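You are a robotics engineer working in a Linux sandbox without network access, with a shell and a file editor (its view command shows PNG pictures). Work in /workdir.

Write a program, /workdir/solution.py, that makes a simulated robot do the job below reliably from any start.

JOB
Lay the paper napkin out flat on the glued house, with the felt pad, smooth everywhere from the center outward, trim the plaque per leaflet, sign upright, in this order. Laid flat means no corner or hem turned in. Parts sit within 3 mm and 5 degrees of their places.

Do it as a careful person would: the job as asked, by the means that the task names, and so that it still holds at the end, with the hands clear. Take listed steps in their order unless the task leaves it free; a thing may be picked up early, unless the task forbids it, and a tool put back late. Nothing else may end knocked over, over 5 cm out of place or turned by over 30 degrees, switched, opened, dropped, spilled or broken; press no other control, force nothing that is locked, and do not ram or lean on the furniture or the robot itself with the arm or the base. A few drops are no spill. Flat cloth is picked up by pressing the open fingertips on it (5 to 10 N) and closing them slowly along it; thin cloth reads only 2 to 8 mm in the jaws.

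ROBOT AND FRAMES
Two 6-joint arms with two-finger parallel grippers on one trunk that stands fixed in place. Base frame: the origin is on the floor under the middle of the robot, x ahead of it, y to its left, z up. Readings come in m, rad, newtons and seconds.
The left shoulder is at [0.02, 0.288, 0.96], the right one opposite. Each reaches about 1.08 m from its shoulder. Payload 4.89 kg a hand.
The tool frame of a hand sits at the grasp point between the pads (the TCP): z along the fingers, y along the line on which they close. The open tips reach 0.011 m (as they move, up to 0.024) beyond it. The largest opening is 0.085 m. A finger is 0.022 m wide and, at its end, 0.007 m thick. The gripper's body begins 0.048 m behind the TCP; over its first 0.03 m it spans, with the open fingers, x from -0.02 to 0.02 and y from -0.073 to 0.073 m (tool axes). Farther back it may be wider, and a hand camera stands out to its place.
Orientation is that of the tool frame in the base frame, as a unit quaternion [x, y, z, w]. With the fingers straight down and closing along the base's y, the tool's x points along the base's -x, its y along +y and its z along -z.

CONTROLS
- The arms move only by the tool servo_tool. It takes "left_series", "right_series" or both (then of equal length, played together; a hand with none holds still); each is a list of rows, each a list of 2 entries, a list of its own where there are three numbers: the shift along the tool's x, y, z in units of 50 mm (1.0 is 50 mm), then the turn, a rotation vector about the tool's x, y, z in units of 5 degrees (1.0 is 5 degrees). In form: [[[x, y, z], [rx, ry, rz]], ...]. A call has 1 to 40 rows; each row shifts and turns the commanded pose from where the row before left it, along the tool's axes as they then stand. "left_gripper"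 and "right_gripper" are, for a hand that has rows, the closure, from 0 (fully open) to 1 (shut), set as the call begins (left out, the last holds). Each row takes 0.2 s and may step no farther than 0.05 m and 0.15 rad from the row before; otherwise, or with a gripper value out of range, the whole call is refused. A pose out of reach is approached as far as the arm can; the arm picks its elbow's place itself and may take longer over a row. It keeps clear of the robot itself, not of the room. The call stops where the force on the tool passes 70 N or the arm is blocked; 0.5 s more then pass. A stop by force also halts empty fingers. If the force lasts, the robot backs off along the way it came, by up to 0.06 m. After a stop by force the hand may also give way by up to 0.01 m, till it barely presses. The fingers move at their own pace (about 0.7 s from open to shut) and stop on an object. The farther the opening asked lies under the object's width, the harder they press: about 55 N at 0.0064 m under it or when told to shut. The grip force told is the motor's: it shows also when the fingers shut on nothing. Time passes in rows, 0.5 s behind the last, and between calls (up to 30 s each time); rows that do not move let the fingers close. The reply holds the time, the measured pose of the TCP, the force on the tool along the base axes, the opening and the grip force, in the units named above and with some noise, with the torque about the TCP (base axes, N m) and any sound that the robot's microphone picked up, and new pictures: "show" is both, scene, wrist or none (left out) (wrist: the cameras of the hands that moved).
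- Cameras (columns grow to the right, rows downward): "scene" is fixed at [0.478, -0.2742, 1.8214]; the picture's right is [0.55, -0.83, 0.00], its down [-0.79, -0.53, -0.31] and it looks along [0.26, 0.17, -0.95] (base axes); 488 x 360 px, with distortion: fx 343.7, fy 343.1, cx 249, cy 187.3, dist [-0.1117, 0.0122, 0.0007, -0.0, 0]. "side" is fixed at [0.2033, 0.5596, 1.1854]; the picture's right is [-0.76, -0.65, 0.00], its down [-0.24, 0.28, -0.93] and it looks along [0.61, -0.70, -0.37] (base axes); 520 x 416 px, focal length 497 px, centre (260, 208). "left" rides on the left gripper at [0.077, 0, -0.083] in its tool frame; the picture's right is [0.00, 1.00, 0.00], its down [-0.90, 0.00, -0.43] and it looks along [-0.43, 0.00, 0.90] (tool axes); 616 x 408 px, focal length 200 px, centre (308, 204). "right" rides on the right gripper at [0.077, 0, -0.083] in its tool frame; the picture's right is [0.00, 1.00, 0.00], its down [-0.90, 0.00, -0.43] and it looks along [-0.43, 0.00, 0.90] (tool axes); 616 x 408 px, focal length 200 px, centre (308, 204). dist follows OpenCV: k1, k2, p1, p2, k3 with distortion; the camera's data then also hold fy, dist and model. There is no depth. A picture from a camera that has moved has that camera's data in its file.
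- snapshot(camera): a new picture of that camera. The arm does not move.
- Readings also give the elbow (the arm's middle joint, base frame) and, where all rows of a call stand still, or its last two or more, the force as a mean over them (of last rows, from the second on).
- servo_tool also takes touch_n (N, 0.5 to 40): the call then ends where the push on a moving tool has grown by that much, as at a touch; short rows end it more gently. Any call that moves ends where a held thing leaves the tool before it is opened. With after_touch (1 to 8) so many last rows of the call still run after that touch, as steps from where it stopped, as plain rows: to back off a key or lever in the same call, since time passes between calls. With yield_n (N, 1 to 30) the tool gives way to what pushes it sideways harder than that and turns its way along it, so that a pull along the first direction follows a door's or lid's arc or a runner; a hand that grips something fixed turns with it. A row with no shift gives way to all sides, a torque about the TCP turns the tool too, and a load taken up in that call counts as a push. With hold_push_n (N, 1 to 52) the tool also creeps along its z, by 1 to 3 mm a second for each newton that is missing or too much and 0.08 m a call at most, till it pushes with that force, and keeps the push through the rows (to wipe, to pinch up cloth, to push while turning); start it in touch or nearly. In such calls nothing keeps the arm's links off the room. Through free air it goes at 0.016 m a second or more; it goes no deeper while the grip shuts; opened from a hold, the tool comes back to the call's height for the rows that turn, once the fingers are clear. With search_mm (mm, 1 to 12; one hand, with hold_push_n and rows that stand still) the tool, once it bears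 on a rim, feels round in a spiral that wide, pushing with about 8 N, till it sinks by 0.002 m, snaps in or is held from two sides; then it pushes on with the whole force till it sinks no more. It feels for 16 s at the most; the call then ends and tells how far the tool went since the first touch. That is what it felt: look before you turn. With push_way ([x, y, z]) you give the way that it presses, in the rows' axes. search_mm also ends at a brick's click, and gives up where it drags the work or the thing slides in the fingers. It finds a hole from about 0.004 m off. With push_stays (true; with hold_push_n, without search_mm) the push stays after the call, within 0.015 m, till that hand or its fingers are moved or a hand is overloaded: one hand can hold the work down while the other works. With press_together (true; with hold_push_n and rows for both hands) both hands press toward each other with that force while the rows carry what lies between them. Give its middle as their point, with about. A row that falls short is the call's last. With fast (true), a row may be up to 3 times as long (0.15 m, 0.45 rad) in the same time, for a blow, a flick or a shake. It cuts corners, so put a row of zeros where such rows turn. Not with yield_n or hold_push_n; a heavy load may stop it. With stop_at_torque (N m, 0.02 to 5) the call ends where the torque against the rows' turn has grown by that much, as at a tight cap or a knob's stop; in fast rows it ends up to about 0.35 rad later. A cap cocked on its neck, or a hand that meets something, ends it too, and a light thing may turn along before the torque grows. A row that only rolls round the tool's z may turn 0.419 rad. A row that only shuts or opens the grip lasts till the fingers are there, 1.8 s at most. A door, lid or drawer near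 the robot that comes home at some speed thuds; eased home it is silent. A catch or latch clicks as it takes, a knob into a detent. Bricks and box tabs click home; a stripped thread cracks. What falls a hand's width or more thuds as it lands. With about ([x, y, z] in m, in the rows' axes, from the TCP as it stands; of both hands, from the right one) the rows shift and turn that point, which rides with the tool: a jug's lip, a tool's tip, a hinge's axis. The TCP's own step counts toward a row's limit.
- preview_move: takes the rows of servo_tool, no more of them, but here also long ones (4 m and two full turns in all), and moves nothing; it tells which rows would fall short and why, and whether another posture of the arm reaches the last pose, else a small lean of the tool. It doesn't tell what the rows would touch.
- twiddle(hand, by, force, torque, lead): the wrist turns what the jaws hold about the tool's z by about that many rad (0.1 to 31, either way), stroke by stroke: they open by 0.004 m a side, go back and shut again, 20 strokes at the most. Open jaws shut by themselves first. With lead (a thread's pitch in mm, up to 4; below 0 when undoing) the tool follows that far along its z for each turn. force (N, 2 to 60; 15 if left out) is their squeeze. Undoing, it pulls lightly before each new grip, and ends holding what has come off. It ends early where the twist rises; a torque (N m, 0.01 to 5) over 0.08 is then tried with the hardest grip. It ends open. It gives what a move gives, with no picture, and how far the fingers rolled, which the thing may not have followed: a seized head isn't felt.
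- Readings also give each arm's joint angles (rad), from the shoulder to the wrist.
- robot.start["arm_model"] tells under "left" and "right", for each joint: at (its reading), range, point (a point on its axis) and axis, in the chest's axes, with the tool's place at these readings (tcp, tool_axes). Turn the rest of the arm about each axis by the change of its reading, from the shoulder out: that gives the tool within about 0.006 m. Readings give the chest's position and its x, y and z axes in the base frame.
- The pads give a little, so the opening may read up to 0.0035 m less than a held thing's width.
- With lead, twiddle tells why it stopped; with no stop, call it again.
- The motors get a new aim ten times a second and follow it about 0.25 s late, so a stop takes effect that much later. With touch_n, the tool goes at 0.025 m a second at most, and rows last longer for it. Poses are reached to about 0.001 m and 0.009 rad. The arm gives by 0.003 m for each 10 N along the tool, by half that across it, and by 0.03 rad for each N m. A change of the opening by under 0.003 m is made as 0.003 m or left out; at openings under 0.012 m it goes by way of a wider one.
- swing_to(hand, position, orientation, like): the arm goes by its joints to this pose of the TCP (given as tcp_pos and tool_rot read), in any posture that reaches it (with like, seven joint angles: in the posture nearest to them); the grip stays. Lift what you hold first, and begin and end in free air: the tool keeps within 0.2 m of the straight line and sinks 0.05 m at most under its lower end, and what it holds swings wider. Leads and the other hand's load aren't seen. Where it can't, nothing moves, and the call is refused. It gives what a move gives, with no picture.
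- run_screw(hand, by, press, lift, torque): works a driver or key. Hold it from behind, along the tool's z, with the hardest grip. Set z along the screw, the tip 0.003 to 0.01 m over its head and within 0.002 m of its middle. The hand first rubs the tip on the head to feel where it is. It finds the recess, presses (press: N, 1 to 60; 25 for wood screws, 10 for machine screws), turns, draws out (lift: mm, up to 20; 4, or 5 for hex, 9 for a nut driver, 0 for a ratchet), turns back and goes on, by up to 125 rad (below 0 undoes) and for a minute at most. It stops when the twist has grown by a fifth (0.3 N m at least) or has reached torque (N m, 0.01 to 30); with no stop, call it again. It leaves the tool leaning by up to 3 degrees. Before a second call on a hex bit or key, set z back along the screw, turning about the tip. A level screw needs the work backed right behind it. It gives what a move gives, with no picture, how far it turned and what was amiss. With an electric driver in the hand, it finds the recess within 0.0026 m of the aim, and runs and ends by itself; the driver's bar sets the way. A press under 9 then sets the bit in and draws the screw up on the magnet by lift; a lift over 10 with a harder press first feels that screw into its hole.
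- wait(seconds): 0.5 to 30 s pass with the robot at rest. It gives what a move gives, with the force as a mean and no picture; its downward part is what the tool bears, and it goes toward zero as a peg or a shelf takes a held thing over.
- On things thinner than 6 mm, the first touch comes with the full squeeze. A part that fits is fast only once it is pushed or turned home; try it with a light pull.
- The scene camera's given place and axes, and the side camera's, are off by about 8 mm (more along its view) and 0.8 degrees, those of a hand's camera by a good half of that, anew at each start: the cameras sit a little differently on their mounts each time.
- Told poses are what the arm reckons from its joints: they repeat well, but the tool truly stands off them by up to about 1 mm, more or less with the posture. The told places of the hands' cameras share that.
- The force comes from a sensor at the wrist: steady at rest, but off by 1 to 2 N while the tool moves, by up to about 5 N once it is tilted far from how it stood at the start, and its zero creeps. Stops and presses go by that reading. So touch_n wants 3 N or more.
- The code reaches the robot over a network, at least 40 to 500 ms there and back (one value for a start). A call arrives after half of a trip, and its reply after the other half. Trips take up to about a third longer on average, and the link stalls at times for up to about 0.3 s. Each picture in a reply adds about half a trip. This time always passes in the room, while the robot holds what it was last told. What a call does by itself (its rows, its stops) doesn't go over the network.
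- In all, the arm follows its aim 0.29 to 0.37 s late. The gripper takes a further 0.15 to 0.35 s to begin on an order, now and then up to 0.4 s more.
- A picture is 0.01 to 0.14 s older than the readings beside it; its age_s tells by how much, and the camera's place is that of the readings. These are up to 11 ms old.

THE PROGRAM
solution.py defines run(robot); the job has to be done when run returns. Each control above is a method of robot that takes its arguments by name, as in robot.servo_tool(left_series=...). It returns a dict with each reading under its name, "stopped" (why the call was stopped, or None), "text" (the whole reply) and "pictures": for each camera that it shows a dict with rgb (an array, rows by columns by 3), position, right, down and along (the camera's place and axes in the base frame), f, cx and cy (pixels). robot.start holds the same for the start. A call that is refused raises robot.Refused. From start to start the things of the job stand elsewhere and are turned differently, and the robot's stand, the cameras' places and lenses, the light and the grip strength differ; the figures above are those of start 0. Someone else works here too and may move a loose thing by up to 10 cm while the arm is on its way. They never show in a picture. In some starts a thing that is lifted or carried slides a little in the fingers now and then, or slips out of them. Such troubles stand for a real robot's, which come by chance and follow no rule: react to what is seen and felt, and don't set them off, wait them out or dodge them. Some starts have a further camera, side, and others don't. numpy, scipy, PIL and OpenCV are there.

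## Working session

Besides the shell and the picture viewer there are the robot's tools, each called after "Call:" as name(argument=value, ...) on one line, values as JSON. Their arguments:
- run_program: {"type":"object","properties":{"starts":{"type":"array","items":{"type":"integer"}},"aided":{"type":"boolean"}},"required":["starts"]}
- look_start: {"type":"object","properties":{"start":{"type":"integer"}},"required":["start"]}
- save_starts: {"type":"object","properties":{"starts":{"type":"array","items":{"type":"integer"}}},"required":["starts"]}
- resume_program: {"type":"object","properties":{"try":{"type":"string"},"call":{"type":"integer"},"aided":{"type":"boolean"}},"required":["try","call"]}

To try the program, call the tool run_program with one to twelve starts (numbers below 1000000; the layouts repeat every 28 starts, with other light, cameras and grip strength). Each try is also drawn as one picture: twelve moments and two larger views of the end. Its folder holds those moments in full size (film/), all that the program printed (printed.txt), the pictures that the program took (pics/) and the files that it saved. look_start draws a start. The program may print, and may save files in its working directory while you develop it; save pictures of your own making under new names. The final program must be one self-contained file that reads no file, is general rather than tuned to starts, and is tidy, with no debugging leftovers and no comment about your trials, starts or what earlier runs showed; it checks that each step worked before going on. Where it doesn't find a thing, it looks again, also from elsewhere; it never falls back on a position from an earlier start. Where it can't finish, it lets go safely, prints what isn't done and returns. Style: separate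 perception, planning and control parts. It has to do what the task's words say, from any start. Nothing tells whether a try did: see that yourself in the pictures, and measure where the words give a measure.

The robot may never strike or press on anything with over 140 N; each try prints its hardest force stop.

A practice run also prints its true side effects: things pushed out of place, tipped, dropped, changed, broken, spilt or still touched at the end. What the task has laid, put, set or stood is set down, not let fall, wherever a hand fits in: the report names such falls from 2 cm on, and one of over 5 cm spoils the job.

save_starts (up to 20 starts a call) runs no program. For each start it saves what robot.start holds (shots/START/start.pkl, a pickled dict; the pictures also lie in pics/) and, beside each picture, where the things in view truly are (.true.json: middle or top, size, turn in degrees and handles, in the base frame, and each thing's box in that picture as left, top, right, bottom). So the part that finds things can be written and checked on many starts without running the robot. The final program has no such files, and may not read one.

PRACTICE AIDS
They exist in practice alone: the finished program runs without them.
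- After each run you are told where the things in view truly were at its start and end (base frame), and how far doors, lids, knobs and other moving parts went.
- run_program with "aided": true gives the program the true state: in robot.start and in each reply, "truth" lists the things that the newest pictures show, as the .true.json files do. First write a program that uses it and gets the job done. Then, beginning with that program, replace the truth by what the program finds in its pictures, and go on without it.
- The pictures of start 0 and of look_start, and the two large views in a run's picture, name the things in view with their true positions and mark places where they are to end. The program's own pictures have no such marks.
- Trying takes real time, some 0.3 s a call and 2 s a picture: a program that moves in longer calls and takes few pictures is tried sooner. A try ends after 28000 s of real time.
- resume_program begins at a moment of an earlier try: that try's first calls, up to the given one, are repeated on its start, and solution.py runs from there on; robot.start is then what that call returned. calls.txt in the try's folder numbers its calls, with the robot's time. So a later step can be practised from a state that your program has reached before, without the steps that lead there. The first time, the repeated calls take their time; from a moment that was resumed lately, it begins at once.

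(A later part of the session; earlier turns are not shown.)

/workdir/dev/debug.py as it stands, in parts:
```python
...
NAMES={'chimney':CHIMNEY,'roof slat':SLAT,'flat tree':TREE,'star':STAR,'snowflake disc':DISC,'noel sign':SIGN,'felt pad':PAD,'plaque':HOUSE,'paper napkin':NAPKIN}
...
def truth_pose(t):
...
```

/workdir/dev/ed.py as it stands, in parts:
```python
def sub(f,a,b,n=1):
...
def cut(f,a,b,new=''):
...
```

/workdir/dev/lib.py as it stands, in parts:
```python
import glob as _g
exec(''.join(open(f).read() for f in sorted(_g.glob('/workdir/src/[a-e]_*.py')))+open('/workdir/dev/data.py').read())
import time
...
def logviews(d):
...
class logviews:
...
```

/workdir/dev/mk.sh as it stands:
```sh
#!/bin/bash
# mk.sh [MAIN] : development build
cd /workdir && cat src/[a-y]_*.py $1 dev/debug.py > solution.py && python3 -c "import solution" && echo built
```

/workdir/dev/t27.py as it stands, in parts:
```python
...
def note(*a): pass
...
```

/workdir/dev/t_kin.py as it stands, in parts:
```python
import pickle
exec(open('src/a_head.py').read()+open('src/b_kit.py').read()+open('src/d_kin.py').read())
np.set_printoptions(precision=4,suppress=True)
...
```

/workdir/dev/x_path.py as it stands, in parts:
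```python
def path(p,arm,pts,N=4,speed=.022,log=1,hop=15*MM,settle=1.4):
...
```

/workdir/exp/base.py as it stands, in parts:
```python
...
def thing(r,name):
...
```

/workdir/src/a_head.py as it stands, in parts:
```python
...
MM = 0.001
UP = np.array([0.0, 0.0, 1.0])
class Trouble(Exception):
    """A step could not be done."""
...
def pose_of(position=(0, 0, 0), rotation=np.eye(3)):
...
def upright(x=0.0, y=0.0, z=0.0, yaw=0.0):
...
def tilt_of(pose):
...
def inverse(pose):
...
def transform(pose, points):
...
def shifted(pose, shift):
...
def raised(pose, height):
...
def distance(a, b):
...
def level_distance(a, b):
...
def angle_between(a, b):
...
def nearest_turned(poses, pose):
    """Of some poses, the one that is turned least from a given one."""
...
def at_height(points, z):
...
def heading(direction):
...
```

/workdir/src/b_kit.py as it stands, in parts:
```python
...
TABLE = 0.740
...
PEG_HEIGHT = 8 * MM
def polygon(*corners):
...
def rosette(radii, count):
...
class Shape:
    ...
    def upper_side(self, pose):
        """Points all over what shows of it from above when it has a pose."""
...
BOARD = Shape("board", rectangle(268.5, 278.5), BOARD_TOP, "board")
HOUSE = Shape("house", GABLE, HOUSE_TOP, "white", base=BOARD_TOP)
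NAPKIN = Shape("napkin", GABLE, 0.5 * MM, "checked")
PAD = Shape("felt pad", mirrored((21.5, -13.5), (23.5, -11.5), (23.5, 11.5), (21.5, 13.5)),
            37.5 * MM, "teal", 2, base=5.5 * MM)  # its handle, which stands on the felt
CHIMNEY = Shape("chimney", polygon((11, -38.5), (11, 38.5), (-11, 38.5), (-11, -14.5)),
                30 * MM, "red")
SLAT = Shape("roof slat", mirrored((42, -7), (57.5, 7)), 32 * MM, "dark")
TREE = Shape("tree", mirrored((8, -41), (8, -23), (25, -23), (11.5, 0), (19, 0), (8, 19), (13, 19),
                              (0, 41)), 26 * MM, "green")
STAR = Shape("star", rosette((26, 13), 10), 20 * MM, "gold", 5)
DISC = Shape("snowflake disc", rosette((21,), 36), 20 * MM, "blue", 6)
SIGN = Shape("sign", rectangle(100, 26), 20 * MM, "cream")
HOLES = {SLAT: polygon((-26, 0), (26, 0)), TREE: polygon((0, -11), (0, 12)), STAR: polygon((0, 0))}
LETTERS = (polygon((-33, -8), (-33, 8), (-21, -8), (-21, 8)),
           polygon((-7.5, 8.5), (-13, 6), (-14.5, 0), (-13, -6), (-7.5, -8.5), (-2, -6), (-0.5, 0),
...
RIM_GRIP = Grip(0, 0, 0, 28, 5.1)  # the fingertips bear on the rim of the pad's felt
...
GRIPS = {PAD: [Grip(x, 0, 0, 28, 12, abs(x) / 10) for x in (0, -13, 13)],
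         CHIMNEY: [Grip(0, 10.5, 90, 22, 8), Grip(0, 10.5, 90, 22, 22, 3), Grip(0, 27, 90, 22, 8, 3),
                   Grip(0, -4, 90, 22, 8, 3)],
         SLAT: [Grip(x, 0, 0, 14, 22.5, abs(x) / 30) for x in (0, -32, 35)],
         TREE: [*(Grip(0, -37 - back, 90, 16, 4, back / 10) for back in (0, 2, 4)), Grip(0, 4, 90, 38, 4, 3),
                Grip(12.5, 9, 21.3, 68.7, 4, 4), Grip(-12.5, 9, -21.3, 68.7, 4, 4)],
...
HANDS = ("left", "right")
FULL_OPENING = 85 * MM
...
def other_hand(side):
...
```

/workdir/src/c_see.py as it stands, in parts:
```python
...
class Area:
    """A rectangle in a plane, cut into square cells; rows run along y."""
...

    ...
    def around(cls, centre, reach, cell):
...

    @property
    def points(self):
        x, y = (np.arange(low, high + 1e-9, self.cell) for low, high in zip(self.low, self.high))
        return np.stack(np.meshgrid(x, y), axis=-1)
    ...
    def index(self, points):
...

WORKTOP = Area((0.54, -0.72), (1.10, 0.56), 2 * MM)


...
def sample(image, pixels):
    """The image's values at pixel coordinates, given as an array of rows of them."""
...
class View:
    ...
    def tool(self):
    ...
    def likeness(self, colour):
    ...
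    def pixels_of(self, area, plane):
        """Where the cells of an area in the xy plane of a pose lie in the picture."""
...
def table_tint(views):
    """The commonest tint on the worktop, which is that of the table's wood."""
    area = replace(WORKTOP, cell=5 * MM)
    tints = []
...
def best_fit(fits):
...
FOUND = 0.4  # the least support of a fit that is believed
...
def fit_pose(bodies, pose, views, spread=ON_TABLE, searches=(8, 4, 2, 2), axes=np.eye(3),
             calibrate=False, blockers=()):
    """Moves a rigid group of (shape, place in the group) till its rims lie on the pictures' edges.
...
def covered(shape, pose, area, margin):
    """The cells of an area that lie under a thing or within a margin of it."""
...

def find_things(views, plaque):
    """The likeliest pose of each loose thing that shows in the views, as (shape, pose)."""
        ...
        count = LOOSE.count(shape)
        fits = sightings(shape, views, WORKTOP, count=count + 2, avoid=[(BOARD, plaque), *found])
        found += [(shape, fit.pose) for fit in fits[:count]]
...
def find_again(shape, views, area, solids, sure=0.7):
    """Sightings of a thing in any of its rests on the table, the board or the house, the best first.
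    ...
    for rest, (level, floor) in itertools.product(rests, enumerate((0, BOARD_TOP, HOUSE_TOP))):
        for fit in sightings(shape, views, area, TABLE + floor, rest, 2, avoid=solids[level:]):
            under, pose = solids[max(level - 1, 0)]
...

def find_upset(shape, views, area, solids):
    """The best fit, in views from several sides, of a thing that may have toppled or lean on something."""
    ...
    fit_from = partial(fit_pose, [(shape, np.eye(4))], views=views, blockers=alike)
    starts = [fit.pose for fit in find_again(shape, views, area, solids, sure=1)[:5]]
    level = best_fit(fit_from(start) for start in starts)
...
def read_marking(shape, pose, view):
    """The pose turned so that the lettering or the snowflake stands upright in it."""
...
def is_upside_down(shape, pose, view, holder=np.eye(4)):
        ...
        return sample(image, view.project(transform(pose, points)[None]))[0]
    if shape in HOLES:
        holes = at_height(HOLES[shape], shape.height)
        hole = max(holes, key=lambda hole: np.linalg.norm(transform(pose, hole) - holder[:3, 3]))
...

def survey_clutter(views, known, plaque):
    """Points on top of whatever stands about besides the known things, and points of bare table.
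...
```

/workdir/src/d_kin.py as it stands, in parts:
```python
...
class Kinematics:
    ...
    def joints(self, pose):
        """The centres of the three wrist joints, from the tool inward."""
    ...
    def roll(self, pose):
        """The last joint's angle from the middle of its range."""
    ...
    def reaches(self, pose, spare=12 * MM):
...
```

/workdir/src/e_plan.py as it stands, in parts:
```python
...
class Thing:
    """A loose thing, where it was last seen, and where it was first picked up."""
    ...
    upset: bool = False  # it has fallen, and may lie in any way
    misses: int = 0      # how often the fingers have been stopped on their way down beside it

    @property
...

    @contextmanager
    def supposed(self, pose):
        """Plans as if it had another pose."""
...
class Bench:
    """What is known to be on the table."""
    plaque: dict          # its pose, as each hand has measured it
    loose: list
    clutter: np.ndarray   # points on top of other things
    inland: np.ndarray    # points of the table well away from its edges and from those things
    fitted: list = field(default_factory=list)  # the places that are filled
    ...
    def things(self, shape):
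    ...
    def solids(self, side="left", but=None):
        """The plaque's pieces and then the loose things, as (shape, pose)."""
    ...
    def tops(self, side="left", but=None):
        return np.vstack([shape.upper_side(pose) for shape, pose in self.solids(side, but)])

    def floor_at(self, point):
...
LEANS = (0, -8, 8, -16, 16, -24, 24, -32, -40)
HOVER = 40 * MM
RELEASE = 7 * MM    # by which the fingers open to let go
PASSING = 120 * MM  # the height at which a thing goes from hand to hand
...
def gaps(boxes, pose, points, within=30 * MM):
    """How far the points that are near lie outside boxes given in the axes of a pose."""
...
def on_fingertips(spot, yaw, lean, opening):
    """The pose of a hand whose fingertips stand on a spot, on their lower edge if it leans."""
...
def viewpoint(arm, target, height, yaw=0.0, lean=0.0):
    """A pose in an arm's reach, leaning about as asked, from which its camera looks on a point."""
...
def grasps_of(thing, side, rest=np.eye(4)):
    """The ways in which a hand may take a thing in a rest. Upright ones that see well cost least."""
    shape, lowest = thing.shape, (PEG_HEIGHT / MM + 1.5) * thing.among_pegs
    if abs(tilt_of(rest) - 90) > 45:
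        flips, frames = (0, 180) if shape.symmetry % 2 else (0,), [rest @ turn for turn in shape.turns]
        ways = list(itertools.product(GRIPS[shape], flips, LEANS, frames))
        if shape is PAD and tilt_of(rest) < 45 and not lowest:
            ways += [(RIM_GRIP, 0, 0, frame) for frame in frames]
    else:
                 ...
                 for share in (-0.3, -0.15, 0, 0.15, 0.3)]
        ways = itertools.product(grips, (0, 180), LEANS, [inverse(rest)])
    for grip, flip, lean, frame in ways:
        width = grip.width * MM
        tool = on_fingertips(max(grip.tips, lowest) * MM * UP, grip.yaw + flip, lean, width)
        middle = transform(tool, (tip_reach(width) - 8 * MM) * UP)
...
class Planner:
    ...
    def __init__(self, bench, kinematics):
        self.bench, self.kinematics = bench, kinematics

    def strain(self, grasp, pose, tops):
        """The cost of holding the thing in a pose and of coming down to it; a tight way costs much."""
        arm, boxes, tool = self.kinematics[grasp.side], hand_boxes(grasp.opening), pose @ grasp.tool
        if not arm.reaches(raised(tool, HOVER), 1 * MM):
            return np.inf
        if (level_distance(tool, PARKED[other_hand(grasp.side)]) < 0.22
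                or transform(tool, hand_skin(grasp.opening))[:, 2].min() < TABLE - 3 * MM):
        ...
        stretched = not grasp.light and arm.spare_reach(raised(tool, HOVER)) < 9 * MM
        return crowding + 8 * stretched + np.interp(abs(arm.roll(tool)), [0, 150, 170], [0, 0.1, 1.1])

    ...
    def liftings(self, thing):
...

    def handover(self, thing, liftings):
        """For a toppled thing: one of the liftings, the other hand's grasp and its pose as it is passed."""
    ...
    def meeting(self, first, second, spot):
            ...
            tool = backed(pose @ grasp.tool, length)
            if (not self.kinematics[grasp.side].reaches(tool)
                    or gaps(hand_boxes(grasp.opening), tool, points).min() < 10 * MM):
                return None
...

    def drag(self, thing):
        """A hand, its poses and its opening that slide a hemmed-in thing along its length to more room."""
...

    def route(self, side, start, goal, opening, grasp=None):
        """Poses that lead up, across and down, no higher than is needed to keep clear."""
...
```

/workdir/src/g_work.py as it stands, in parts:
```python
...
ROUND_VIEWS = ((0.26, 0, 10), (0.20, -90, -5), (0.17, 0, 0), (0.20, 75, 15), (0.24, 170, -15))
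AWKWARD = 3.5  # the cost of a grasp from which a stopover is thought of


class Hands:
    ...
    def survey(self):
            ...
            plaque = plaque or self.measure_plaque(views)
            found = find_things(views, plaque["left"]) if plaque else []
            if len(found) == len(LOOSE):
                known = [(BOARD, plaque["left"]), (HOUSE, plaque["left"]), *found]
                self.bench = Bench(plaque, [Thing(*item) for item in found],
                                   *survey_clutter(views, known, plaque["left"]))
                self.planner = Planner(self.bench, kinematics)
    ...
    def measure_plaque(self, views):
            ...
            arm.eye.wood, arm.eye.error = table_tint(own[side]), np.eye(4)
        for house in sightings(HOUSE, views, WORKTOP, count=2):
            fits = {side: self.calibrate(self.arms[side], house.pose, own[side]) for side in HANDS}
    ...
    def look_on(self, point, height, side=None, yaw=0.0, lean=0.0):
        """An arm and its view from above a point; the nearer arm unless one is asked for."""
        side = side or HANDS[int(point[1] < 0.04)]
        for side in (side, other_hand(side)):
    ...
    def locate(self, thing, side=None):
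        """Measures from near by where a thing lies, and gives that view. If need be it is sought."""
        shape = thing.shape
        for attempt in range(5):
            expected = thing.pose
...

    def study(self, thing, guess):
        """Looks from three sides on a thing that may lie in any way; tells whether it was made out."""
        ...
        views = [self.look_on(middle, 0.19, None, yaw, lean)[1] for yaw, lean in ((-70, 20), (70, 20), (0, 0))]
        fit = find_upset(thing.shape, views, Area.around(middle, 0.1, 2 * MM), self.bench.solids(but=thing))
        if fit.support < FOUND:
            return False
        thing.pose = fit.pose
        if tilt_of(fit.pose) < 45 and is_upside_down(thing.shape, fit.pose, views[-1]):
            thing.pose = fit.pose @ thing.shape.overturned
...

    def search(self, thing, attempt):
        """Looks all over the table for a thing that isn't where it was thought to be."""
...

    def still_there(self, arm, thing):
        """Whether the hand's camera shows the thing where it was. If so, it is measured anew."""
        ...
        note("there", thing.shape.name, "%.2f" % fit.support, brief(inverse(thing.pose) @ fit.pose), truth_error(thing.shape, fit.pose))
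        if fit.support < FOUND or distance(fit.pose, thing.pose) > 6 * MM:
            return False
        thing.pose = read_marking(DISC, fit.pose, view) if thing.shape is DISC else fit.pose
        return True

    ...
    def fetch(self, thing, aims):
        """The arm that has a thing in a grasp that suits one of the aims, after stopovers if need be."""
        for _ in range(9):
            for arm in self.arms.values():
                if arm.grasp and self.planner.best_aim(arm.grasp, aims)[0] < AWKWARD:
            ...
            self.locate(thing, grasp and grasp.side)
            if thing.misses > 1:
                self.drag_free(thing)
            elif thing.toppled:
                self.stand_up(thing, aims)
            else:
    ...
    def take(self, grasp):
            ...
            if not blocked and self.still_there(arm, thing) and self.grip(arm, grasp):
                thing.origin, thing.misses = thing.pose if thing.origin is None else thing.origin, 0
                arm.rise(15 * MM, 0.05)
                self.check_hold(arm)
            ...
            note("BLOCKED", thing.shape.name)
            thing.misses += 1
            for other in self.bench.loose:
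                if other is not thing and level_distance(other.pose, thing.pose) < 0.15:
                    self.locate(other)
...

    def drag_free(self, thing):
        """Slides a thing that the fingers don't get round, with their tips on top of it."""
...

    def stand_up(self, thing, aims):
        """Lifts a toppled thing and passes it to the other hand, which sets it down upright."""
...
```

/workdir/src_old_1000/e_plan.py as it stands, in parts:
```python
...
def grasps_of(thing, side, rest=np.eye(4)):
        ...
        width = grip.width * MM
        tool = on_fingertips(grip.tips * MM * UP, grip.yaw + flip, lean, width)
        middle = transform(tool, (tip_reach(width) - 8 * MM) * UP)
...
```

```bash
cd /workdir; cp -r src src_old_1540; cat dev/ed.py; cat > /tmp/e1.py <<'E'
import sys; sys.path.insert(0,'/workdir/dev')
from ed import *
K,S,P,W='src/b_kit.py','src/c_see.py','src/e_plan.py','src/g_work.py'
sub(K,'''HOLES = {SLAT: polygon((-26, 0), (26, 0)), TREE: polygon((0, -11), (0, 12)), STAR: polygon((0, 0))}
''','''HOLES = {CHIMNEY: polygon((0, -4.5), (0, 22)), SLAT: polygon((-26, 0), (26, 0)),
         TREE: polygon((0, -11), (0, 12)), STAR: polygon((0, 0)), DISC: polygon((0, 0)),
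         SIGN: polygon((-25, 0), (25, 0))}  # for the pegs
''')
sub(S,'    if shape in HOLES:\n','    if shape in (SLAT, TREE, STAR):\n')
sub(S,'''    @property
    def points(self):
        x, y = (np.arange''','''    def near(self, centre, reach):
        """The part of it that lies round a point."""
        centre = np.clip(centre[:2], self.low, self.high)
        return Area(tuple(np.maximum(centre - reach, self.low)), tuple(np.minimum(centre + reach, self.high)),
                    self.cell)

    @property
    def points(self):
        x, y = (np.arange''')
sub(S,'''WORKTOP = Area((0.54, -0.72), (1.10, 0.56), 2 * MM)
''','''WORKSPACE = Area((0.54, -0.72), (1.10, 0.56), 2 * MM)
ROOM = Area((0.48, -0.85), (1.20, 0.65), 5 * MM)  # as far as the hands come
''')
sub(S,'replace(WORKTOP, cell=5 * MM)','replace(WORKSPACE, cell=5 * MM)')
sub(S,'commonest tint on the worktop','commonest tint in the workspace')
sub(S,'def find_things(views, plaque):','def find_things(views, worktop, plaque):')
sub(S,'views, WORKTOP, count=count + 2','views, worktop, count=count + 2')
sub(S,'TABLE + floor, rest, 2, avoid','TABLE + floor, rest, 3, avoid')
sub(S,'def find_upset(shape, views, area, solids):','def find_upset(shape, guess, views, area, solids):')
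sub(S,'starts = [fit.pose for fit in find_again(shape, views, area, solids, sure=1)[:5]]','starts = [guess, *(fit.pose for fit in find_again(shape, views, area, solids, sure=1)[:5])]')
s=open(S).read(); i=s.index('def survey_clutter')
open(S,'w').write(s[:i]+'''def bare_table(views, known, z):
    """For each cell of the room at a height, how many views show wood through it and how many show it."""
    bare = shown = 0
    for view in views:
        clear, pixels = view.clear(6, known), view.pixels_of(ROOM, upright(z=z))
        wood = cv2.erode(view.likeness("table"), np.ones((3, 3), np.uint8)) * clear
        bare, shown = bare + (sample(wood, pixels) > 0.5), shown + (sample(clear, pixels) > 0)
    return bare, shown


def find_worktop(views, plaque):
    """The part of the workspace that lies within the table's front edge and its right end."""
    def first_rise(within, axis):
        share = (bare * within).sum(axis) / np.maximum((shown * within).sum(axis), 40)
        return np.argmax(ndimage.minimum_filter1d(share, 3) > 0.6 * np.percentile(share, 85)) - 1
    bare, shown = bare_table(views, [(BOARD, plaque), (HOUSE, plaque)], TABLE)
    x, y = np.moveaxis(ROOM.points, 2, 0)
    front = x[0, first_rise(abs(y) < 0.45, axis=0)]
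    return replace(WORKSPACE, low=(front, y[first_rise((x > front) & (x < 1.0), axis=1), 0]))


def survey_clutter(views, known, worktop, plaque):
    """Points on top of whatever stands about besides the known things, and points of bare table.

    What hides the table from most views stands on it: if slim it is taken to be tall, if broad to
    be low, and behind the plaque it is the leaflet, which leans back. A cabinet adjoins the table's
    near right corner.
    """
    bare, shown = np.swapaxes([bare_table(views, known, TABLE + z * MM) for z in (0, 10, 20)], 0, 1)
    (x, y), (front, end) = np.moveaxis(ROOM.points, 2, 0), worktop.low
    hidden = (shown > 4 * bare) & (x > front + 0.012) & (y > end + 0.012)
    solid = hidden.all(0) & ndimage.binary_opening(hidden[0], np.ones((2, 2)))
    for shape, pose in known:
        solid &= ~covered(shape, pose, ROOM, 22 * MM)
    broad = ndimage.binary_dilation(ndimage.binary_opening(solid, np.ones((7, 7))), iterations=4)
    heights = ndimage.binary_dilation(solid, iterations=2) * np.where(broad, 35 * MM, 70 * MM)
    behind = (x > plaque[0, 3] + 0.13) & (abs(y - plaque[1, 3]) < 0.36)
    leaflet = np.logical_or.accumulate(ndimage.binary_opening(solid & behind, np.ones((5, 3))), 1)
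    heights[behind] = 1.5 * ROOM.cell * np.cumsum(leaflet, axis=1)[behind]
    heights[(x < front + 0.03) & (y < end - 0.01)] = 0.175
    standing = (heights > 0) & (heights < 0.25)
    inland = (x > front + 0.06) & (y > end + 0.06) & (heights == 0)
    return at_height(ROOM.points[standing], TABLE + heights[standing]), ROOM.points[inland]
''')
# planning
sub(P,'''    misses: int = 0      # how often the fingers have been stopped on their way down beside it
''','''    support: float = 1   # of the fit by which it was last measured
    misses: int = 0      # how often the fingers have been stopped on their way down beside it
    tried: list = field(default_factory=list)  # poses of a hand that have done no good
''')
sub(P,'''    @contextmanager
    def supposed''','''    def has_tried(self, tool):
        return any(distance(tool, old) < 8 * MM and angle_between(tool, old) < 12 for old in self.tried)

    @contextmanager
    def supposed''')
sub(P,'''    loose: list
''','''    loose: list
    worktop: Area
''')
sub(P,'''        return np.vstack([shape.upper_side(pose) for shape, pose in self.solids(side, but)])
''','''        """Points on top of the solids and of the free pegs."""
        pegs = [transform(self.plaque[side] @ place.pose, at_height(HOLES[place.shape], PEG_HEIGHT))
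                for place in PLACES if place not in self.fitted]
        return np.vstack([*(shape.upper_side(pose) for shape, pose in self.solids(side, but)),
                          *(peg + step for peg in pegs for step in at_height(rosette((2.5,), 4), 0))])
''')
sub(P,'''    shape, lowest = thing.shape, (PEG_HEIGHT / MM + 1.5) * thing.among_pegs
''','''    shape = thing.shape
''')
sub(P,'''        flips, frames = (0, 180) if shape.symmetry % 2 else (0,), [rest @ turn for turn in shape.turns]
        ways = list(itertools.product(GRIPS[shape], flips, LEANS, frames))
        if shape is PAD and tilt_of(rest) < 45 and not lowest:
''','''        flips, frames = (0, 180) if shape.symmetry % 2 else (0,), [rest @ turn for turn in shape.turns]
        ways = list(itertools.product(GRIPS[shape], flips, LEANS, frames))
        if shape is PAD and tilt_of(rest) < 45:
''')
sub(P,'''        ways = itertools.product(grips, (0, 180), LEANS, [inverse(rest)])
''','''        ways = list(itertools.product(grips, (0, 180), LEANS, [inverse(rest)]))
    if thing.among_pegs:
        ways += [(replace(grip, tips=ABOVE_PEGS, cost=grip.cost + 2), *way) for grip, *way in ways
                 if grip.tips < ABOVE_PEGS and grip is not RIM_GRIP]
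''')
sub(P,'max(grip.tips, lowest) * MM * UP','grip.tips * MM * UP')
sub(P,'''HOVER = 40 * MM
''','''ABOVE_PEGS = 10     # mm, the height of fingertips that clear the pegs
HOVER = 40 * MM
''')
sub(P,'''        self.bench, self.kinematics = bench, kinematics

    def strain''','''        self.bench, self.kinematics, self.clutter = bench, kinematics, cKDTree(bench.clutter)

    def wrist_is_clear(self, side, tool):
        return self.clutter.query(self.kinematics[side].joints(tool))[0].min() > 65 * MM

    def strain''')
sub(P,'''        if not arm.reaches(raised(tool, HOVER), 1 * MM):
            return np.inf
        if (level''','''        if not arm.reaches(raised(tool, HOVER), 1 * MM) or not self.wrist_is_clear(grasp.side, tool):
            return np.inf
        if (level''')
sub(P,'''        return crowding + 8 * stretched + np.interp(abs(arm.roll(tool)), [0, 150, 170], [0, 0.1, 1.1])''',
'''        return (crowding + 8 * stretched + 12 * grasp.thing.has_tried(tool)
                + np.interp(abs(arm.roll(tool)), [0, 150, 170], [0, 0.1, 1.1]))''')
sub(P,'''    def handover(self''','''    def ease(self, thing, limit=np.inf):
        """The cost of the cheapest grasp that can take a thing as it lies, or a limit that none is under."""
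        for side in HANDS:
            tops = self.bench.tops(side, thing)
            for grasp in sorted(grasps_of(thing, side, thing.rest), key=lambda grasp: grasp.cost):
                if grasp.cost < limit:
                    limit = min(limit, grasp.cost + self.strain(grasp, thing.pose, tops))
        return limit

    def handover(self''')
sub(P,'''            if (not self.kinematics[grasp.side].reaches(tool)
''','''            if (not self.kinematics[grasp.side].reaches(tool) or not self.wrist_is_clear(grasp.side, tool)
''')
cut(P,'    def drag(self, thing):','    def route(self','''    def drag(self, thing, limit):
        """A hand, its two poses and its opening that slide a thing to where it is easier to take, or None."""
        low, high = np.percentile(transform(thing.rest, thing.shape.corners), (0, 100), axis=0)
        size = high - low
        body = thing.pose @ inverse(thing.rest) @ pose_of(low + size / 2)
        along, top = heading(body[:3, size[:2].argmax()]), transform(body, size / 2 * UP)
        others = np.vstack([self.bench.tops(but=thing), self.bench.clutter])
        others = at_height(others[others[:, 2] > top[2] - size[2] + 4 * MM, :2], body[2, 3])
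        core, opening, best = np.array([[2 * MM - size / 2, size / 2 - 2 * MM]]), size.max() / 3, None
        for bearing in along + np.arange(0, 360, 45):
            effort = 0.0
            for shift in np.cumsum([8] * 3 + [16] * 8)[:, None] * MM * upright(yaw=bearing)[:3, 0]:
                effort += 0.3 + 8 * (gaps(core, shifted(body, shift), others).min() < 0)
                inland = np.linalg.norm(self.bench.inland - (top + shift)[:2], axis=1).min() < 35 * MM
                if effort > min(limit, 20) or not inland:
                    break
                way = self.drag_poses(top, shift, along, opening)
                if way and not thing.has_tried(way[1][1]):
                    with thing.supposed(shifted(thing.pose, shift)):
                        cost = effort + self.ease(thing, min(limit - effort, 30))
                    if cost < limit - 0.01:
                        limit, best = cost, (*way, opening)
        return best

    def drag_poses(self, top, shift, along, opening):
        """A hand and its poses at both ends of a shift, with its fingertips spread in a direction, or None."""
        for side, yaw in itertools.product(HANDS[::1 if top[1] > 0 else -1], (90, -90)):
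            poses = [on_fingertips(spot, along + yaw, 0, opening) for spot in (top, top + shift)]
            if all(self.kinematics[side].reaches(raised(pose, HOVER), 1 * MM) and self.wrist_is_clear(side, pose)
                   for pose in poses):
                return side, poses
        return None

''')
# control
sub(W,'''AWKWARD = 3.5  # the cost of a grasp from which a stopover is thought of
''','''AWKWARD = 3.5  # the cost of a grasp from which a stopover is thought of
TIGHT = 8      # and from which the thing is first slid to more room
''')
sub(W,'''            found = find_things(views, plaque["left"]) if plaque else []
''','''            if not plaque:
                continue
            worktop = find_worktop(views, plaque["left"])
            found = find_things(views, worktop, plaque["left"])
''')
sub(W,'''[Thing(*item) for item in found],
                                   *survey_clutter(views, known, plaque["left"]))''','''[Thing(*item) for item in found], worktop,
                                   *survey_clutter(views, known, worktop, plaque["left"]))''')
sub(W,'views, WORKTOP, count=2','views, WORKSPACE, count=2')
cut(W,'        side = side or HANDS[int(point','    def study(self','''        first = side or HANDS[int(point[1] < 0.04)]
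        for short, side in itertools.product((1, 0.9, 0.8, 0.7), (first, other_hand(first))):
            pose = viewpoint(self.arms[side].kinematics, point * (short, short, 1), height, yaw, lean)
            if pose is not None:
                arm = self.alone(side)
                self.travel(arm, pose, None if arm.grasp else FULL_OPENING)
                return arm, arm.look()
        raise Trouble("a spot is out of sight")

    def locate(self, thing, side=None):
        """Measures from near by where a thing lies, and gives that view. If need be it is sought."""
        shape, vain = thing.shape, []
        for attempt in range(6):
            expected = thing.pose
            view = self.look_on(expected[:3, 3], 0.20 + 0.02 * attempt, side)[1]
            fits = find_again(shape, [view], self.bench.worktop.near(expected[:3, 3], 0.16),
                              self.bench.solids(but=thing), 1 if thing.upset else 0.7)
            unmoved = fit_pose([(shape, np.eye(4))], expected, [view])
            fit = best_fit([*fits, replace(unmoved, support=0.7 * unmoved.support)])
            doubt = thing.upset or fit.support < FOUND or tilt_of(fit.pose) > 1 or fit.pose[2, 3] > TABLE + MM
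            if doubt and fit.support > 0.15 and shape is not NAPKIN:
                if self.study(thing, fit.pose):
                    return view
            elif fit.support > FOUND:
                pose = nearest_turned([fit.pose @ turn for turn in shape.turns], expected)
                thing.pose, thing.support = read_marking(shape, pose, view), fit.support
                if distance(thing.pose, expected) < 40 * MM:
                    return view
                continue
            vain.append(expected)
            self.search(thing, attempt, vain)
            side = None
        raise Trouble(f"the {shape.name} was not found")

''')
sub(W,'''        fit = find_upset(thing.shape, views, Area.around(middle, 0.1, 2 * MM), self.bench.solids(but=thing))
''','''        fit = find_upset(thing.shape, guess, views, self.bench.worktop.near(middle, 0.1),
                         self.bench.solids(but=thing))
''')
sub(W,'''        thing.pose = fit.pose
        if tilt_of(fit.pose) < 45 and is''','''        thing.pose, thing.support = fit.pose, fit.support
        if tilt_of(fit.pose) < 45 and is''')
cut(W,'    def search(self','    def still_there(self','''    def search(self, thing, attempt, vain):
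        """Looks all over the table for a thing, first of all where it hasn't yet been sought in vain."""
        for side in HANDS:
            self.park(side)
        fits = find_again(thing.shape, self.sweep(attempt % 3), self.bench.worktop,
                          self.bench.solids(but=thing))
        fit = best_fit(replace(fit, support=fit.support * 0.7 ** sum(level_distance(fit.pose, pose) < 0.05 for pose in vain))
                       for fit in fits)
        if fit.support > 0.2:
            thing.pose = fit.pose

''')
sub(W,'''        if fit.support < FOUND or distance(fit.pose, thing.pose) > 6 * MM:
            return False
        thing.pose = read_marking(DISC, fit.pose, view) if thing.shape is DISC else fit.pose
''','''        if fit.support < min(FOUND, thing.support / 2) or distance(fit.pose, thing.pose) > 6 * MM:
            return False
        if fit.support > 0.5:
            thing.pose = read_marking(DISC, fit.pose, view) if thing.shape is DISC else fit.pose
''')
sub(W,'for _ in range(9):\n            for arm in self.arms','for _ in range(12):\n            for arm in self.arms')
sub(W,'''            if thing.misses > 1:
                self.drag_free(thing)
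            elif thing.toppled:
''','''            ease = np.inf if thing.misses > 1 else self.planner.ease(thing)
            if ease > TIGHT and self.drag_free(thing, ease - 3):
                continue
            if thing.toppled:
''')
sub(W,'''                thing.origin, thing.misses = thing.pose if thing.origin is None else thing.origin, 0
''','''                thing.origin = thing.pose if thing.origin is None else thing.origin
                thing.misses, thing.tried = 0, []
''')
sub(W,'''            thing.misses += 1
''','''            thing.misses += 1
            thing.tried.append(thing.pose @ grasp.tool)
''')
cut(W,'    def drag_free(self','    def stand_up(self','''    def drag_free(self, thing, limit=np.inf):
        """Slides a hemmed-in thing with the fingertips on top of it; tells whether there was a way."""
        plan = self.planner.drag(thing, limit)
        if plan:
            side, (start, end), opening = plan
            note("DRAG", thing.shape.name, side, (end - start)[:3, 3] / MM)
            self.slide(self.alone(side), (start, end), opening, 4)
            thing.origin = thing.pose if thing.origin is None else thing.origin
            thing.pose, thing.misses, thing.upset = shifted(thing.pose, (end - start)[:3, 3]), 0, True
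            thing.tried.append(end)
        return bool(plan)

''')
E
python3 /tmp/e1.py && sed -i 's/WORKTOP/WORKSPACE/' dev/lib.py && dev/mk.sh; grep -n WORKTOP src/*; cat dev/t25.py; cat dev/x_3.py
```

```text
def sub(f,a,b,n=1):
    f='/workdir/src/'+f; s=open(f).read(); assert s.count(a)>=1,(f,a); open(f,'w').write(s.replace(a,b) if n==0 else s.replace(a,b,n))
def cut(f,a,b,new=''):
    f='/workdir/src/'+f; s=open(f).read(); i=s.index(a); j=s.index(b,i+1) if b else len(s); open(f,'w').write(s[:i]+new+s[j:])
src/c_see.py:38:WORKTOP = Area((0.54, -0.72), (1.10, 0.56), 2 * MM)
src/c_see.py:133:    area = replace(WORKTOP, cell=5 * MM)
src/c_see.py:346:        fits = sightings(shape, views, WORKTOP, count=count + 2, avoid=[(BOARD, plaque), *found])
src/g_work.py:67:        for house in sightings(HOUSE, views, WORKTOP, count=2):
src/g_work.py:142:        fit = best_fit(find_again(thing.shape, self.sweep(attempt % 3), WORKTOP, self.bench.solids()))
exec(open("dev/t23.py").read().rsplit("if __name__",1)[0])
import multiprocessing as mp
def one(k):
    rng=np.random.default_rng(k); out=[]
    B,T=real_bench(k); pl=Planner(B,K)
    for _ in range(3):
        s=pl.plaque_shift()
        if s is None: break
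        B.move_plaque('left',shifted(B.plaque['left'],s))
    for p in PLACES:
        aims=aims_at(p.shape,B.plaque['left']@p.pose)
        (c,g),th=min(((pl.transfer(th,aims),th) for th in B.things(p.shape)),key=lambda o:o[0][0]); s=''
        if c>3.5:
            c2,g2=pl.transfer(th,pl.stopovers(th,aims),limit=c-2.5)
            if g2:
                a=pl.best_aim(g2,pl.stopovers(th,aims))[1]; th.pose=a.pose; c,g=pl.transfer(th,aims); s='v'
        if not g: out.append('NONE'+p.shape.name)
        else:
            a=pl.best_aim(g,aims)[1]; h=raised(a.pose@g.tool,HOVER); pr=pl.pressing(g.side,p,h)
            out.append('%s%s%s%+d%s/%.0f%s'%(p.shape.name[:2],s,g.side[0].upper(),round(np.degrees(np.arcsin(-g.tool[2,0]))),'' if p.shape not in(TREE,STAR) else '(%d)'%g.grip.y,c,'' if angle_between(pr,h)<1 else '^%d'%angle_between(pr,h)))
        B.loose.remove(th); B.fitted.append(p)
    return '%d '%k+' '.join(out)
def two(a):
    sh,ri=PLACES[a[0]].shape,a[1]; out=''
    for k in range(0,28,3):
        rng=np.random.default_rng(k); B,pl,th,place,z=scatter(k,rng,sh); th.pose=upright(*th.pose[:2,3],z,rng.uniform(-180,180))@sh.rests[ri]
        L=pl.liftings(th); h=pl.handover(th,L); out+='+' if h else '-' if L else 'x'
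    return sh.name,ri,out
with mp.Pool(2) as P:
    print('\n'.join(P.map(one,range(28))))
    print(P.map(two,[(0,-1),(1,-1),(3,1),(3,-1),(5,-1),(6,-1),(7,-1),(7,1)]))
RNG=[None]; DROPS=[0]
_hover=Hands.hover
def hover(H,arm,place_of):
    rng=RNG[0]; g=arm.grasp; sh=g.thing.shape
    if sh is not PAD and DROPS[0]<4 and rng.random()<(.55 if sh in (SLAT,CHIMNEY) else .25):
        DROPS[0]+=1; way=H.planner.route(arm.side,arm.pose,raised(place_of(),HOVER),arm.opening,g)
        arm.move(way[0],.1); mid=arm.kinematics.between(way[0],way[1],rng.uniform(.05,.95))
        arm.move(mid,.12)
        if sh in (SLAT,CHIMNEY):
            opts=[raised(mid@pose_of(rotation=turned([np.radians(s*(30 if sh is SLAT else 40)),0,0])),.008) for s in (-1,1)]
            opts=[o for o in opts if arm.kinematics.reaches(o)]
            if opts: arm.move(max(opts,key=lambda o:arm.kinematics.joints(o)[:,2].min()),.1)
        arm.grasp=None; arm.set_opening(g.width+.02); arm.grasp=g; note('DROPPED',sh.name); raise Slipped('test drop')
    return _hover(H,arm,place_of)
Hands.hover=hover
def run(robot):
    H=Hands(robot); H.survey(); RNG[0]=np.random.default_rng(int(robot.start['pictures']['left']['rgb'].astype(int).sum()))
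    try:
        Paperer(H).draw_in(); T=Trimmer(H)
        for place in PLACES: T.fill(place)
        note('DONE',*[truth_place(p.shape,p.pose) for p in PLACES])
    except Trouble as e: note('TROUBLE',e); print(e)
    H.withdraw()Traceback (most recent call last):
  File "/tmp/e1.py", line 4, in <module>
    sub(K,'''HOLES = {SLAT: polygon((-26, 0), (26, 0)), TREE: polygon((0, -11), (0, 12)), STAR: polygon((0, 0))}
    ~~~^^^^^^^^^^^^^^^^^^^^^^^^^^^^^^^^^^^^^^^^^^^^^^^^^^^^^^^^^^^^^^^^^^^^^^^^^^^^^^^^^^^^^^^^^^^^^^^^^^^^^^^^^
    ''','''HOLES = {CHIMNEY: polygon((0, -4.5), (0, 22)), SLAT: polygon((-26, 0), (26, 0)),
    ^^^^^^^^^^^^^^^^^^^^^^^^^^^^^^^^^^^^^^^^^^^^^^^^^^^^^^^^^^^^^^^^^^^^^^^^^^^^^^^^^^^^^^^
             TREE: polygon((0, -11), (0, 12)), STAR: polygon((0, 0)), DISC: polygon((0, 0)),
             ^^^^^^^^^^^^^^^^^^^^^^^^^^^^^^^^^^^^^^^^^^^^^^^^^^^^^^^^^^^^^^^^^^^^^^^^^^^^^^^
             SIGN: polygon((-25, 0), (25, 0))}  # for the pegs
             ^^^^^^^^^^^^^^^^^^^^^^^^^^^^^^^^^^^^^^^^^^^^^^^^^
    ''')
    ^^^^
  File "/workdir/dev/ed.py", line 2, in sub
    f='/workdir/src/'+f; s=open(f).read(); assert s.count(a)>=1,(f,a); open(f,'w').write(s.replace(a,b) if n==0 else s.replace(a,b,n))
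                           ~~~~^^^
FileNotFoundError: [Errno 2] No such file or directory: '/workdir/src/src/b_kit.py'
```

```bash
cd /workdir; sed -i "s#'src/#'#g" /tmp/e1.py; python3 /tmp/e1.py && sed -i 's/WORKTOP/WORKSPACE/' dev/lib.py && dev/mk.sh; grep -n WORKTOP src/*; cat dev/t23.py; grep -n "def real_bench" -A14 dev/t2[0-2].py dev/t1*.py | head -40
```

```text
src/g_work.py:67:        for house in sightings(HOUSE, views, WORKTOP, count=2):
src/g_work.py:142:        fit = best_fit(find_again(thing.shape, self.sweep(attempt % 3), WORKTOP, self.bench.solids()))
exec(open('dev/t7.py').read().split("if __name__")[0])
def note(*a): pass
def scatter(k,rng,sh):
    """a random fall of a part on the way to its place"""
    B,T=real_bench(k); pl=Planner(B,K)
    for _ in range(3):
        s=pl.plaque_shift()
        if s is None: break
        B.move_plaque('left',shifted(B.plaque['left'],s))
    idx=rng.choice([i for i,p in enumerate(PLACES) if p.shape is sh])
    for p in PLACES[:idx]: B.loose.remove(B.things(p.shape)[0]); B.fitted.append(p)
    th=B.things(sh)[0]; goal=B.plaque['left']@PLACES[idx].pose; old=th.pose
    for _ in range(200):
        u=rng.uniform(0,1)**1.5; xy=old[:2,3]+u*(goal-old)[:2,3]+rng.normal(0,.015,2)
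        rest=sh.rests[rng.integers(1,len(sh.rests))] if sh in (SLAT,CHIMNEY) and rng.random()<.8 else np.eye(4)
        z=B.floor_at([*xy,0]); th.pose=upright(*xy,z,rng.uniform(-180,180))@rest
        pts=B.tops(but=th); pts=pts[pts[:,2]>z+.002]; c=sh.corners
        if gaps(np.array([[c.min(0)-[0,0,0],c.max(0)]]),th.pose,np.vstack([at_height(pts[:,:2],z+.005)])).min()>0: break
    th.upset=True
    return B,pl,th,PLACES[idx],z
if __name__=='__main__':
    rng=np.random.default_rng(1); t=time.time()
    for sh in (SLAT,CHIMNEY):
        out=[]
        for k in range(28):
            B,pl,th,place,z=scatter(k,rng,sh)
            if th.toppled:
                n=sum(pl.strain(g,th.pose,B.tops(side,th))<np.inf for side in HANDS for g in grasps_of(th,side,th.rest))
                try: assert pl.handover(th,pl.liftings(th)); r='ok'
                except AssertionError: r='NO(%d x%.2f)'%(n,th.pose[0,3])
            else: r='up' if pl.transfer(th,pl.resting_places(th))[1] else 'NOUP'
            out.append('%d%s:%s'%(k,'tbh'[round((z-TABLE)/.019)],r))
        print(sh.name,' '.join(out),'%.0fs'%(time.time()-t))Traceback (most recent call last):
  File "/tmp/e1.py", line 32, in <module>
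    s=open(S).read(); i=s.index('def survey_clutter')
      ~~~~^^^
FileNotFoundError: [Errno 2] No such file or directory: 'c_see.py'
```

```bash
cd /workdir; cp src_old_1540/* src/; sed -i "s#open(S)#open('src/'+S)#; s#open(S,'w')#open('src/'+S,'w')#" /tmp/e1.py; python3 /tmp/e1.py && sed -i 's/WORKTOP/WORKSPACE/' dev/lib.py && dev/mk.sh; grep -n WORKTOP src/*; sed -n 1,30p dev/t7.py
```

```text
built
exec(open('dev/lib.py').read())
sys.path.insert(0,'tools'); from truth import things
S=load(RUNS[0])['start']; K={h:Kinematics(S['arm_model'][h],np.array(S['chest position'])) for h in HANDS}
def bench_of(k):
    T=things(k); P=truth_pose(T['plaque'])
    loose=[Thing(NAMES[t['name']],truth_pose(t)) for t in T.values() if t['name'] in NAMES and t['name'] not in('plaque','paper napkin')]
    g=Area((0.61,-0.47),(1.1,0.5),0.005).points.reshape(-1,2)
    return Bench({h:P for h in HANDS},loose,np.array([[0.68,0.41,0.81]]),g),T
def real_bench(k,V=None):
    import os
    B,T=bench_of(k); f='/workdir/exp/clutter%d.pkl'%k
    if not os.path.exists(f):
        run=[d for d in sorted(glob.glob('/workdir/runs/0[78]*_start*')) if int(d.split('start')[1])%28==k and os.path.exists(d+'/log.pkl') and len(pickle.load(open(d+'/log.pkl','rb')))>16]
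        if not run: return B,T
        V=logviews(run[-1].split('/')[-1]); P=B.plaque['left']
        known=[(BOARD,P),(HOUSE,P),(NAPKIN,truth_pose(T['paper napkin']))]+[(t.shape,t.pose) for t in B.loose]
        pickle.dump(survey_clutter(V[:6],known,P),open(f,'wb'))
    B.clutter,B.inland=pickle.load(open(f,'rb')); return B,T
if __name__=='__main__':
  for k in range(28):
    B,T=bench_of(k); pl=Planner(B,K); out=[]; t=time.time()
    for sh,place in PLACES:
        aims=aims_at(sh,B.plaque['left']@place)
        c,g,p=min((pl.transfer(th,aims) for th in B.loose if th.shape is sh),key=lambda o:o[0])
        s=''
        if c>3.5:
            th=[th for th in B.loose if th.shape is sh][0]
            c2,g2,p2=pl.transfer(th,pl.stopovers(th,aims)); s='(via %.1f)'%c2
            g=g or g2
        out.append('%s%s%+d %.1f%s'%(sh.name[:2],g.side[0].upper(),round(np.degrees(np.arcsin(-g.tool[2,0]))),c,s) if g else 'NONE '+sh.name)
```

```bash
cd /workdir; sed -i 's/loose,np.array(\[\[0.68/loose,WORKSPACE,np.array([[0.68/' dev/t7.py; cat > dev/t33.py <<'E'
exec(open('/workdir/dev/lib.py').read())
def note(*a): pass
import multiprocessing as mp,os
def one(d):
    V=logviews(d); 
    if len(V)<17: return ''
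    W=V[:16]; last={v.side:v.eye for v in W}; V6=W[:6]
    for v in V6: v.eye=last[v.side]
    T=[t for v in V6 for t in v.truth if t['name'] in NAMES]
    if not T: return ''
    P=[truth_pose(t) for t in T if t['name']=='plaque'][0]
    top=find_worktop(V6,P); F=find_things(V6,top,P)
    bad=[sh.name for sh,p in F if min([distance(truth_pose(t),p) for t in T if NAMES[t['name']] is sh] or [0])>.008]
    return '%s:%.0f,%.0f%s'%(d.split('start')[1],top.low[0]*1e3,top.low[1]*1e3,'' if len(F)==10 and not bad else str((len(F),bad)))
R=[os.path.basename(d) for d in sorted(glob.glob('runs/08[2-8]_*')) if os.path.exists(d+'/log.pkl')]
with mp.Pool(2) as p: print(' '.join(p.map(one,R,1)))
E
time timeout 560 python3 dev/t33.py
```

```text
112:605,-625 113:605,-525 114:605,-530 115:605,-530 116:605,-530 117:605,-530 118:605,-530 119:655,-630 120:605,-530 121:605,-530 122:605,-525 123:605,-575 142:605,-530 145:605,-530 146:605,-530 147:655,-630 149:605,-530 150:605,-525 161:605,-530 170:605,-525 175:655,-630 177:605,-525 178:605,-525 189:605,-525 141:605,-530 142:605,-530 145:605,-530 146:605,-530 147:655,-630 149:605,-530 150:605,-525 161:605,-530 175:655,-630 178:605,-525 112:605,-625 113:605,-525 115:605,-530 116:605,-530 117:605,-530 118:605,-525 120:605,-530 123:605,-575 140:620,-630 141:605,-530 145:605,-530 146:605,-530 126:655,-580 127:650,-575 137:605,-580 142:605,-530 147:655,-630 149:605,-525 150:605,-525 161:605,-530 177:605,-525 178:605,-525 189:605,-525 113:605,-525 117:605,-530 126:655,-580 127:650,-575 137:605,-580 142:605,-530 147:655,-630 149:605,-525 150:605,-525 161:605,-530 177:605,-525 189:605,-525 119:655,-630 121:605,-530 122:605,-525 124:605,-525 125:605,-525 128:605,-530 129:605,-580 130:605,-530 131:605,-525 132:605,-530 133:605,-530 134:605,-530
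real	1m59.305s
user	3m52.313s
sys	0m1.196s
```

```bash
cd /workdir; cat > dev/t34.py <<'E'
exec(open('dev/t7.py').read().split("if __name__")[0])
def note(*a): pass
def logged(run,p,nfit):
    V=logviews(run); W=V[:16]; last={v.side:v.eye for v in W}; V6=W[:6]
    for v in V6: v.eye=last[v.side]
    T0=[t for v in V6 for t in v.truth if t['name'] in NAMES]; P0=[truth_pose(t) for t in T0 if t['name']=='plaque'][0]
    top=find_worktop(V6,P0); F=find_things(V6,top,P0)
    cl=survey_clutter(V6,[(BOARD,P0),(HOUSE,P0),*F],top,P0)
    v=V[p-1]; P=[truth_pose(t) for t in v.truth if t['name']=='plaque'][0]
    L=[Thing(s,q) for s,q in F if s is not NAPKIN]
    B=Bench({h:P for h in HANDS},L,top,*cl)
    for pl in PLACES[:nfit]: B.loose.remove(B.things(pl.shape)[0]); B.fitted.append(pl)
    return B,Planner(B,K),V
def lean(g): return round(np.degrees(np.arcsin(-g.tool[2,0])))
if __name__=='__main__':
    B,pl,V=logged('088_start121',106,7); th=B.things(SIGN)[0]; v=V[105]
    print([(round(f.support,2),f.pose[:2,3]) for f in find_again(SIGN,[v],B.worktop.near(th.pose[:3,3],.16),B.solids(but=th))][:3])
    print([(round(f.support,2),f.pose[:2,3]) for f in find_again(SIGN,V[110:116],B.worktop,B.solids(but=th))][:3])
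    B,pl,V=logged('088_start128',61,1); th=B.things(SLAT)[0]
    t=time.time(); f=find_upset(SLAT,th.pose,V[58:61],B.worktop.near(np.array([.841,-.06,0]),.1),B.solids(but=th)); th.pose=f.pose; print(f.support,time.time()-t)
    e=pl.ease(th); print('ease',e); t=time.time()
    for _ in range(3):
        d=pl.drag(th,e-3 if e>8 else np.inf); sh=(d[1][1]-d[1][0])[:3,3]
        with th.supposed(shifted(th.pose,sh)): print(d[0],B.plaque['left'][:3,:3].T@sh*1e3,pl.ease(th),bool(pl.handover(th,pl.liftings(th))),time.time()-t)
        th.tried.append(d[1][1])
    B,pl,V=logged('088_start132',97,6); th=B.things(STAR)[0]; th.pose=[truth_pose(t) for t in V[96].truth if t['name']=='star'][0]
    aims=aims_at(STAR,B.plaque['left']@PLACES[6].pose); c,g=pl.transfer(th,aims); print(c,g and (g.side,lean(g)),pl.ease(th))
E
time python3 dev/t34.py; time timeout 500 python3 dev/t25.py
```

```text
Traceback (most recent call last):
  File "/workdir/dev/t34.py", line 17, in <module>
    print([(round(f.support,2),f.pose[:2,3]) for f in find_again(SIGN,[v],B.worktop.near(th.pose[:3,3],.16),B.solids(but=th))][:3])
                                                      ~~~~~~~~~~^^^^^^^^^^^^^^^^^^^^^^^^^^^^^^^^^^^^^^^^^^^^^^^^^^^^^^^^^^^^^
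  File "<string>", line 711, in find_again
NameError: name 'truth_error' is not defined

real	0m4.515s
user	0m4.584s
sys	0m0.173s
multiprocessing.pool.RemoteTraceback: 
"""
Traceback (most recent call last):
  File "/workdir/dev/t25.py", line 5, in one
    B,T=real_bench(k); pl=Planner(B,K)
        ~~~~~~~~~~^^^
  File "<string>", line 17, in real_bench
TypeError: survey_clutter() missing 1 required positional argument: 'plaque'
"""

The above exception was the direct cause of the following exception:

Traceback (most recent call last):
  File "/workdir/dev/t25.py", line 30, in <module>
    print('\n'.join(P.map(one,range(28))))
                    ~~~~~^^^^^^^^^^^^^^^
TypeError: survey_clutter() missing 1 required positional argument: 'plaque'

real	0m39.243s
user	1m14.295s
sys	0m0.225s
```

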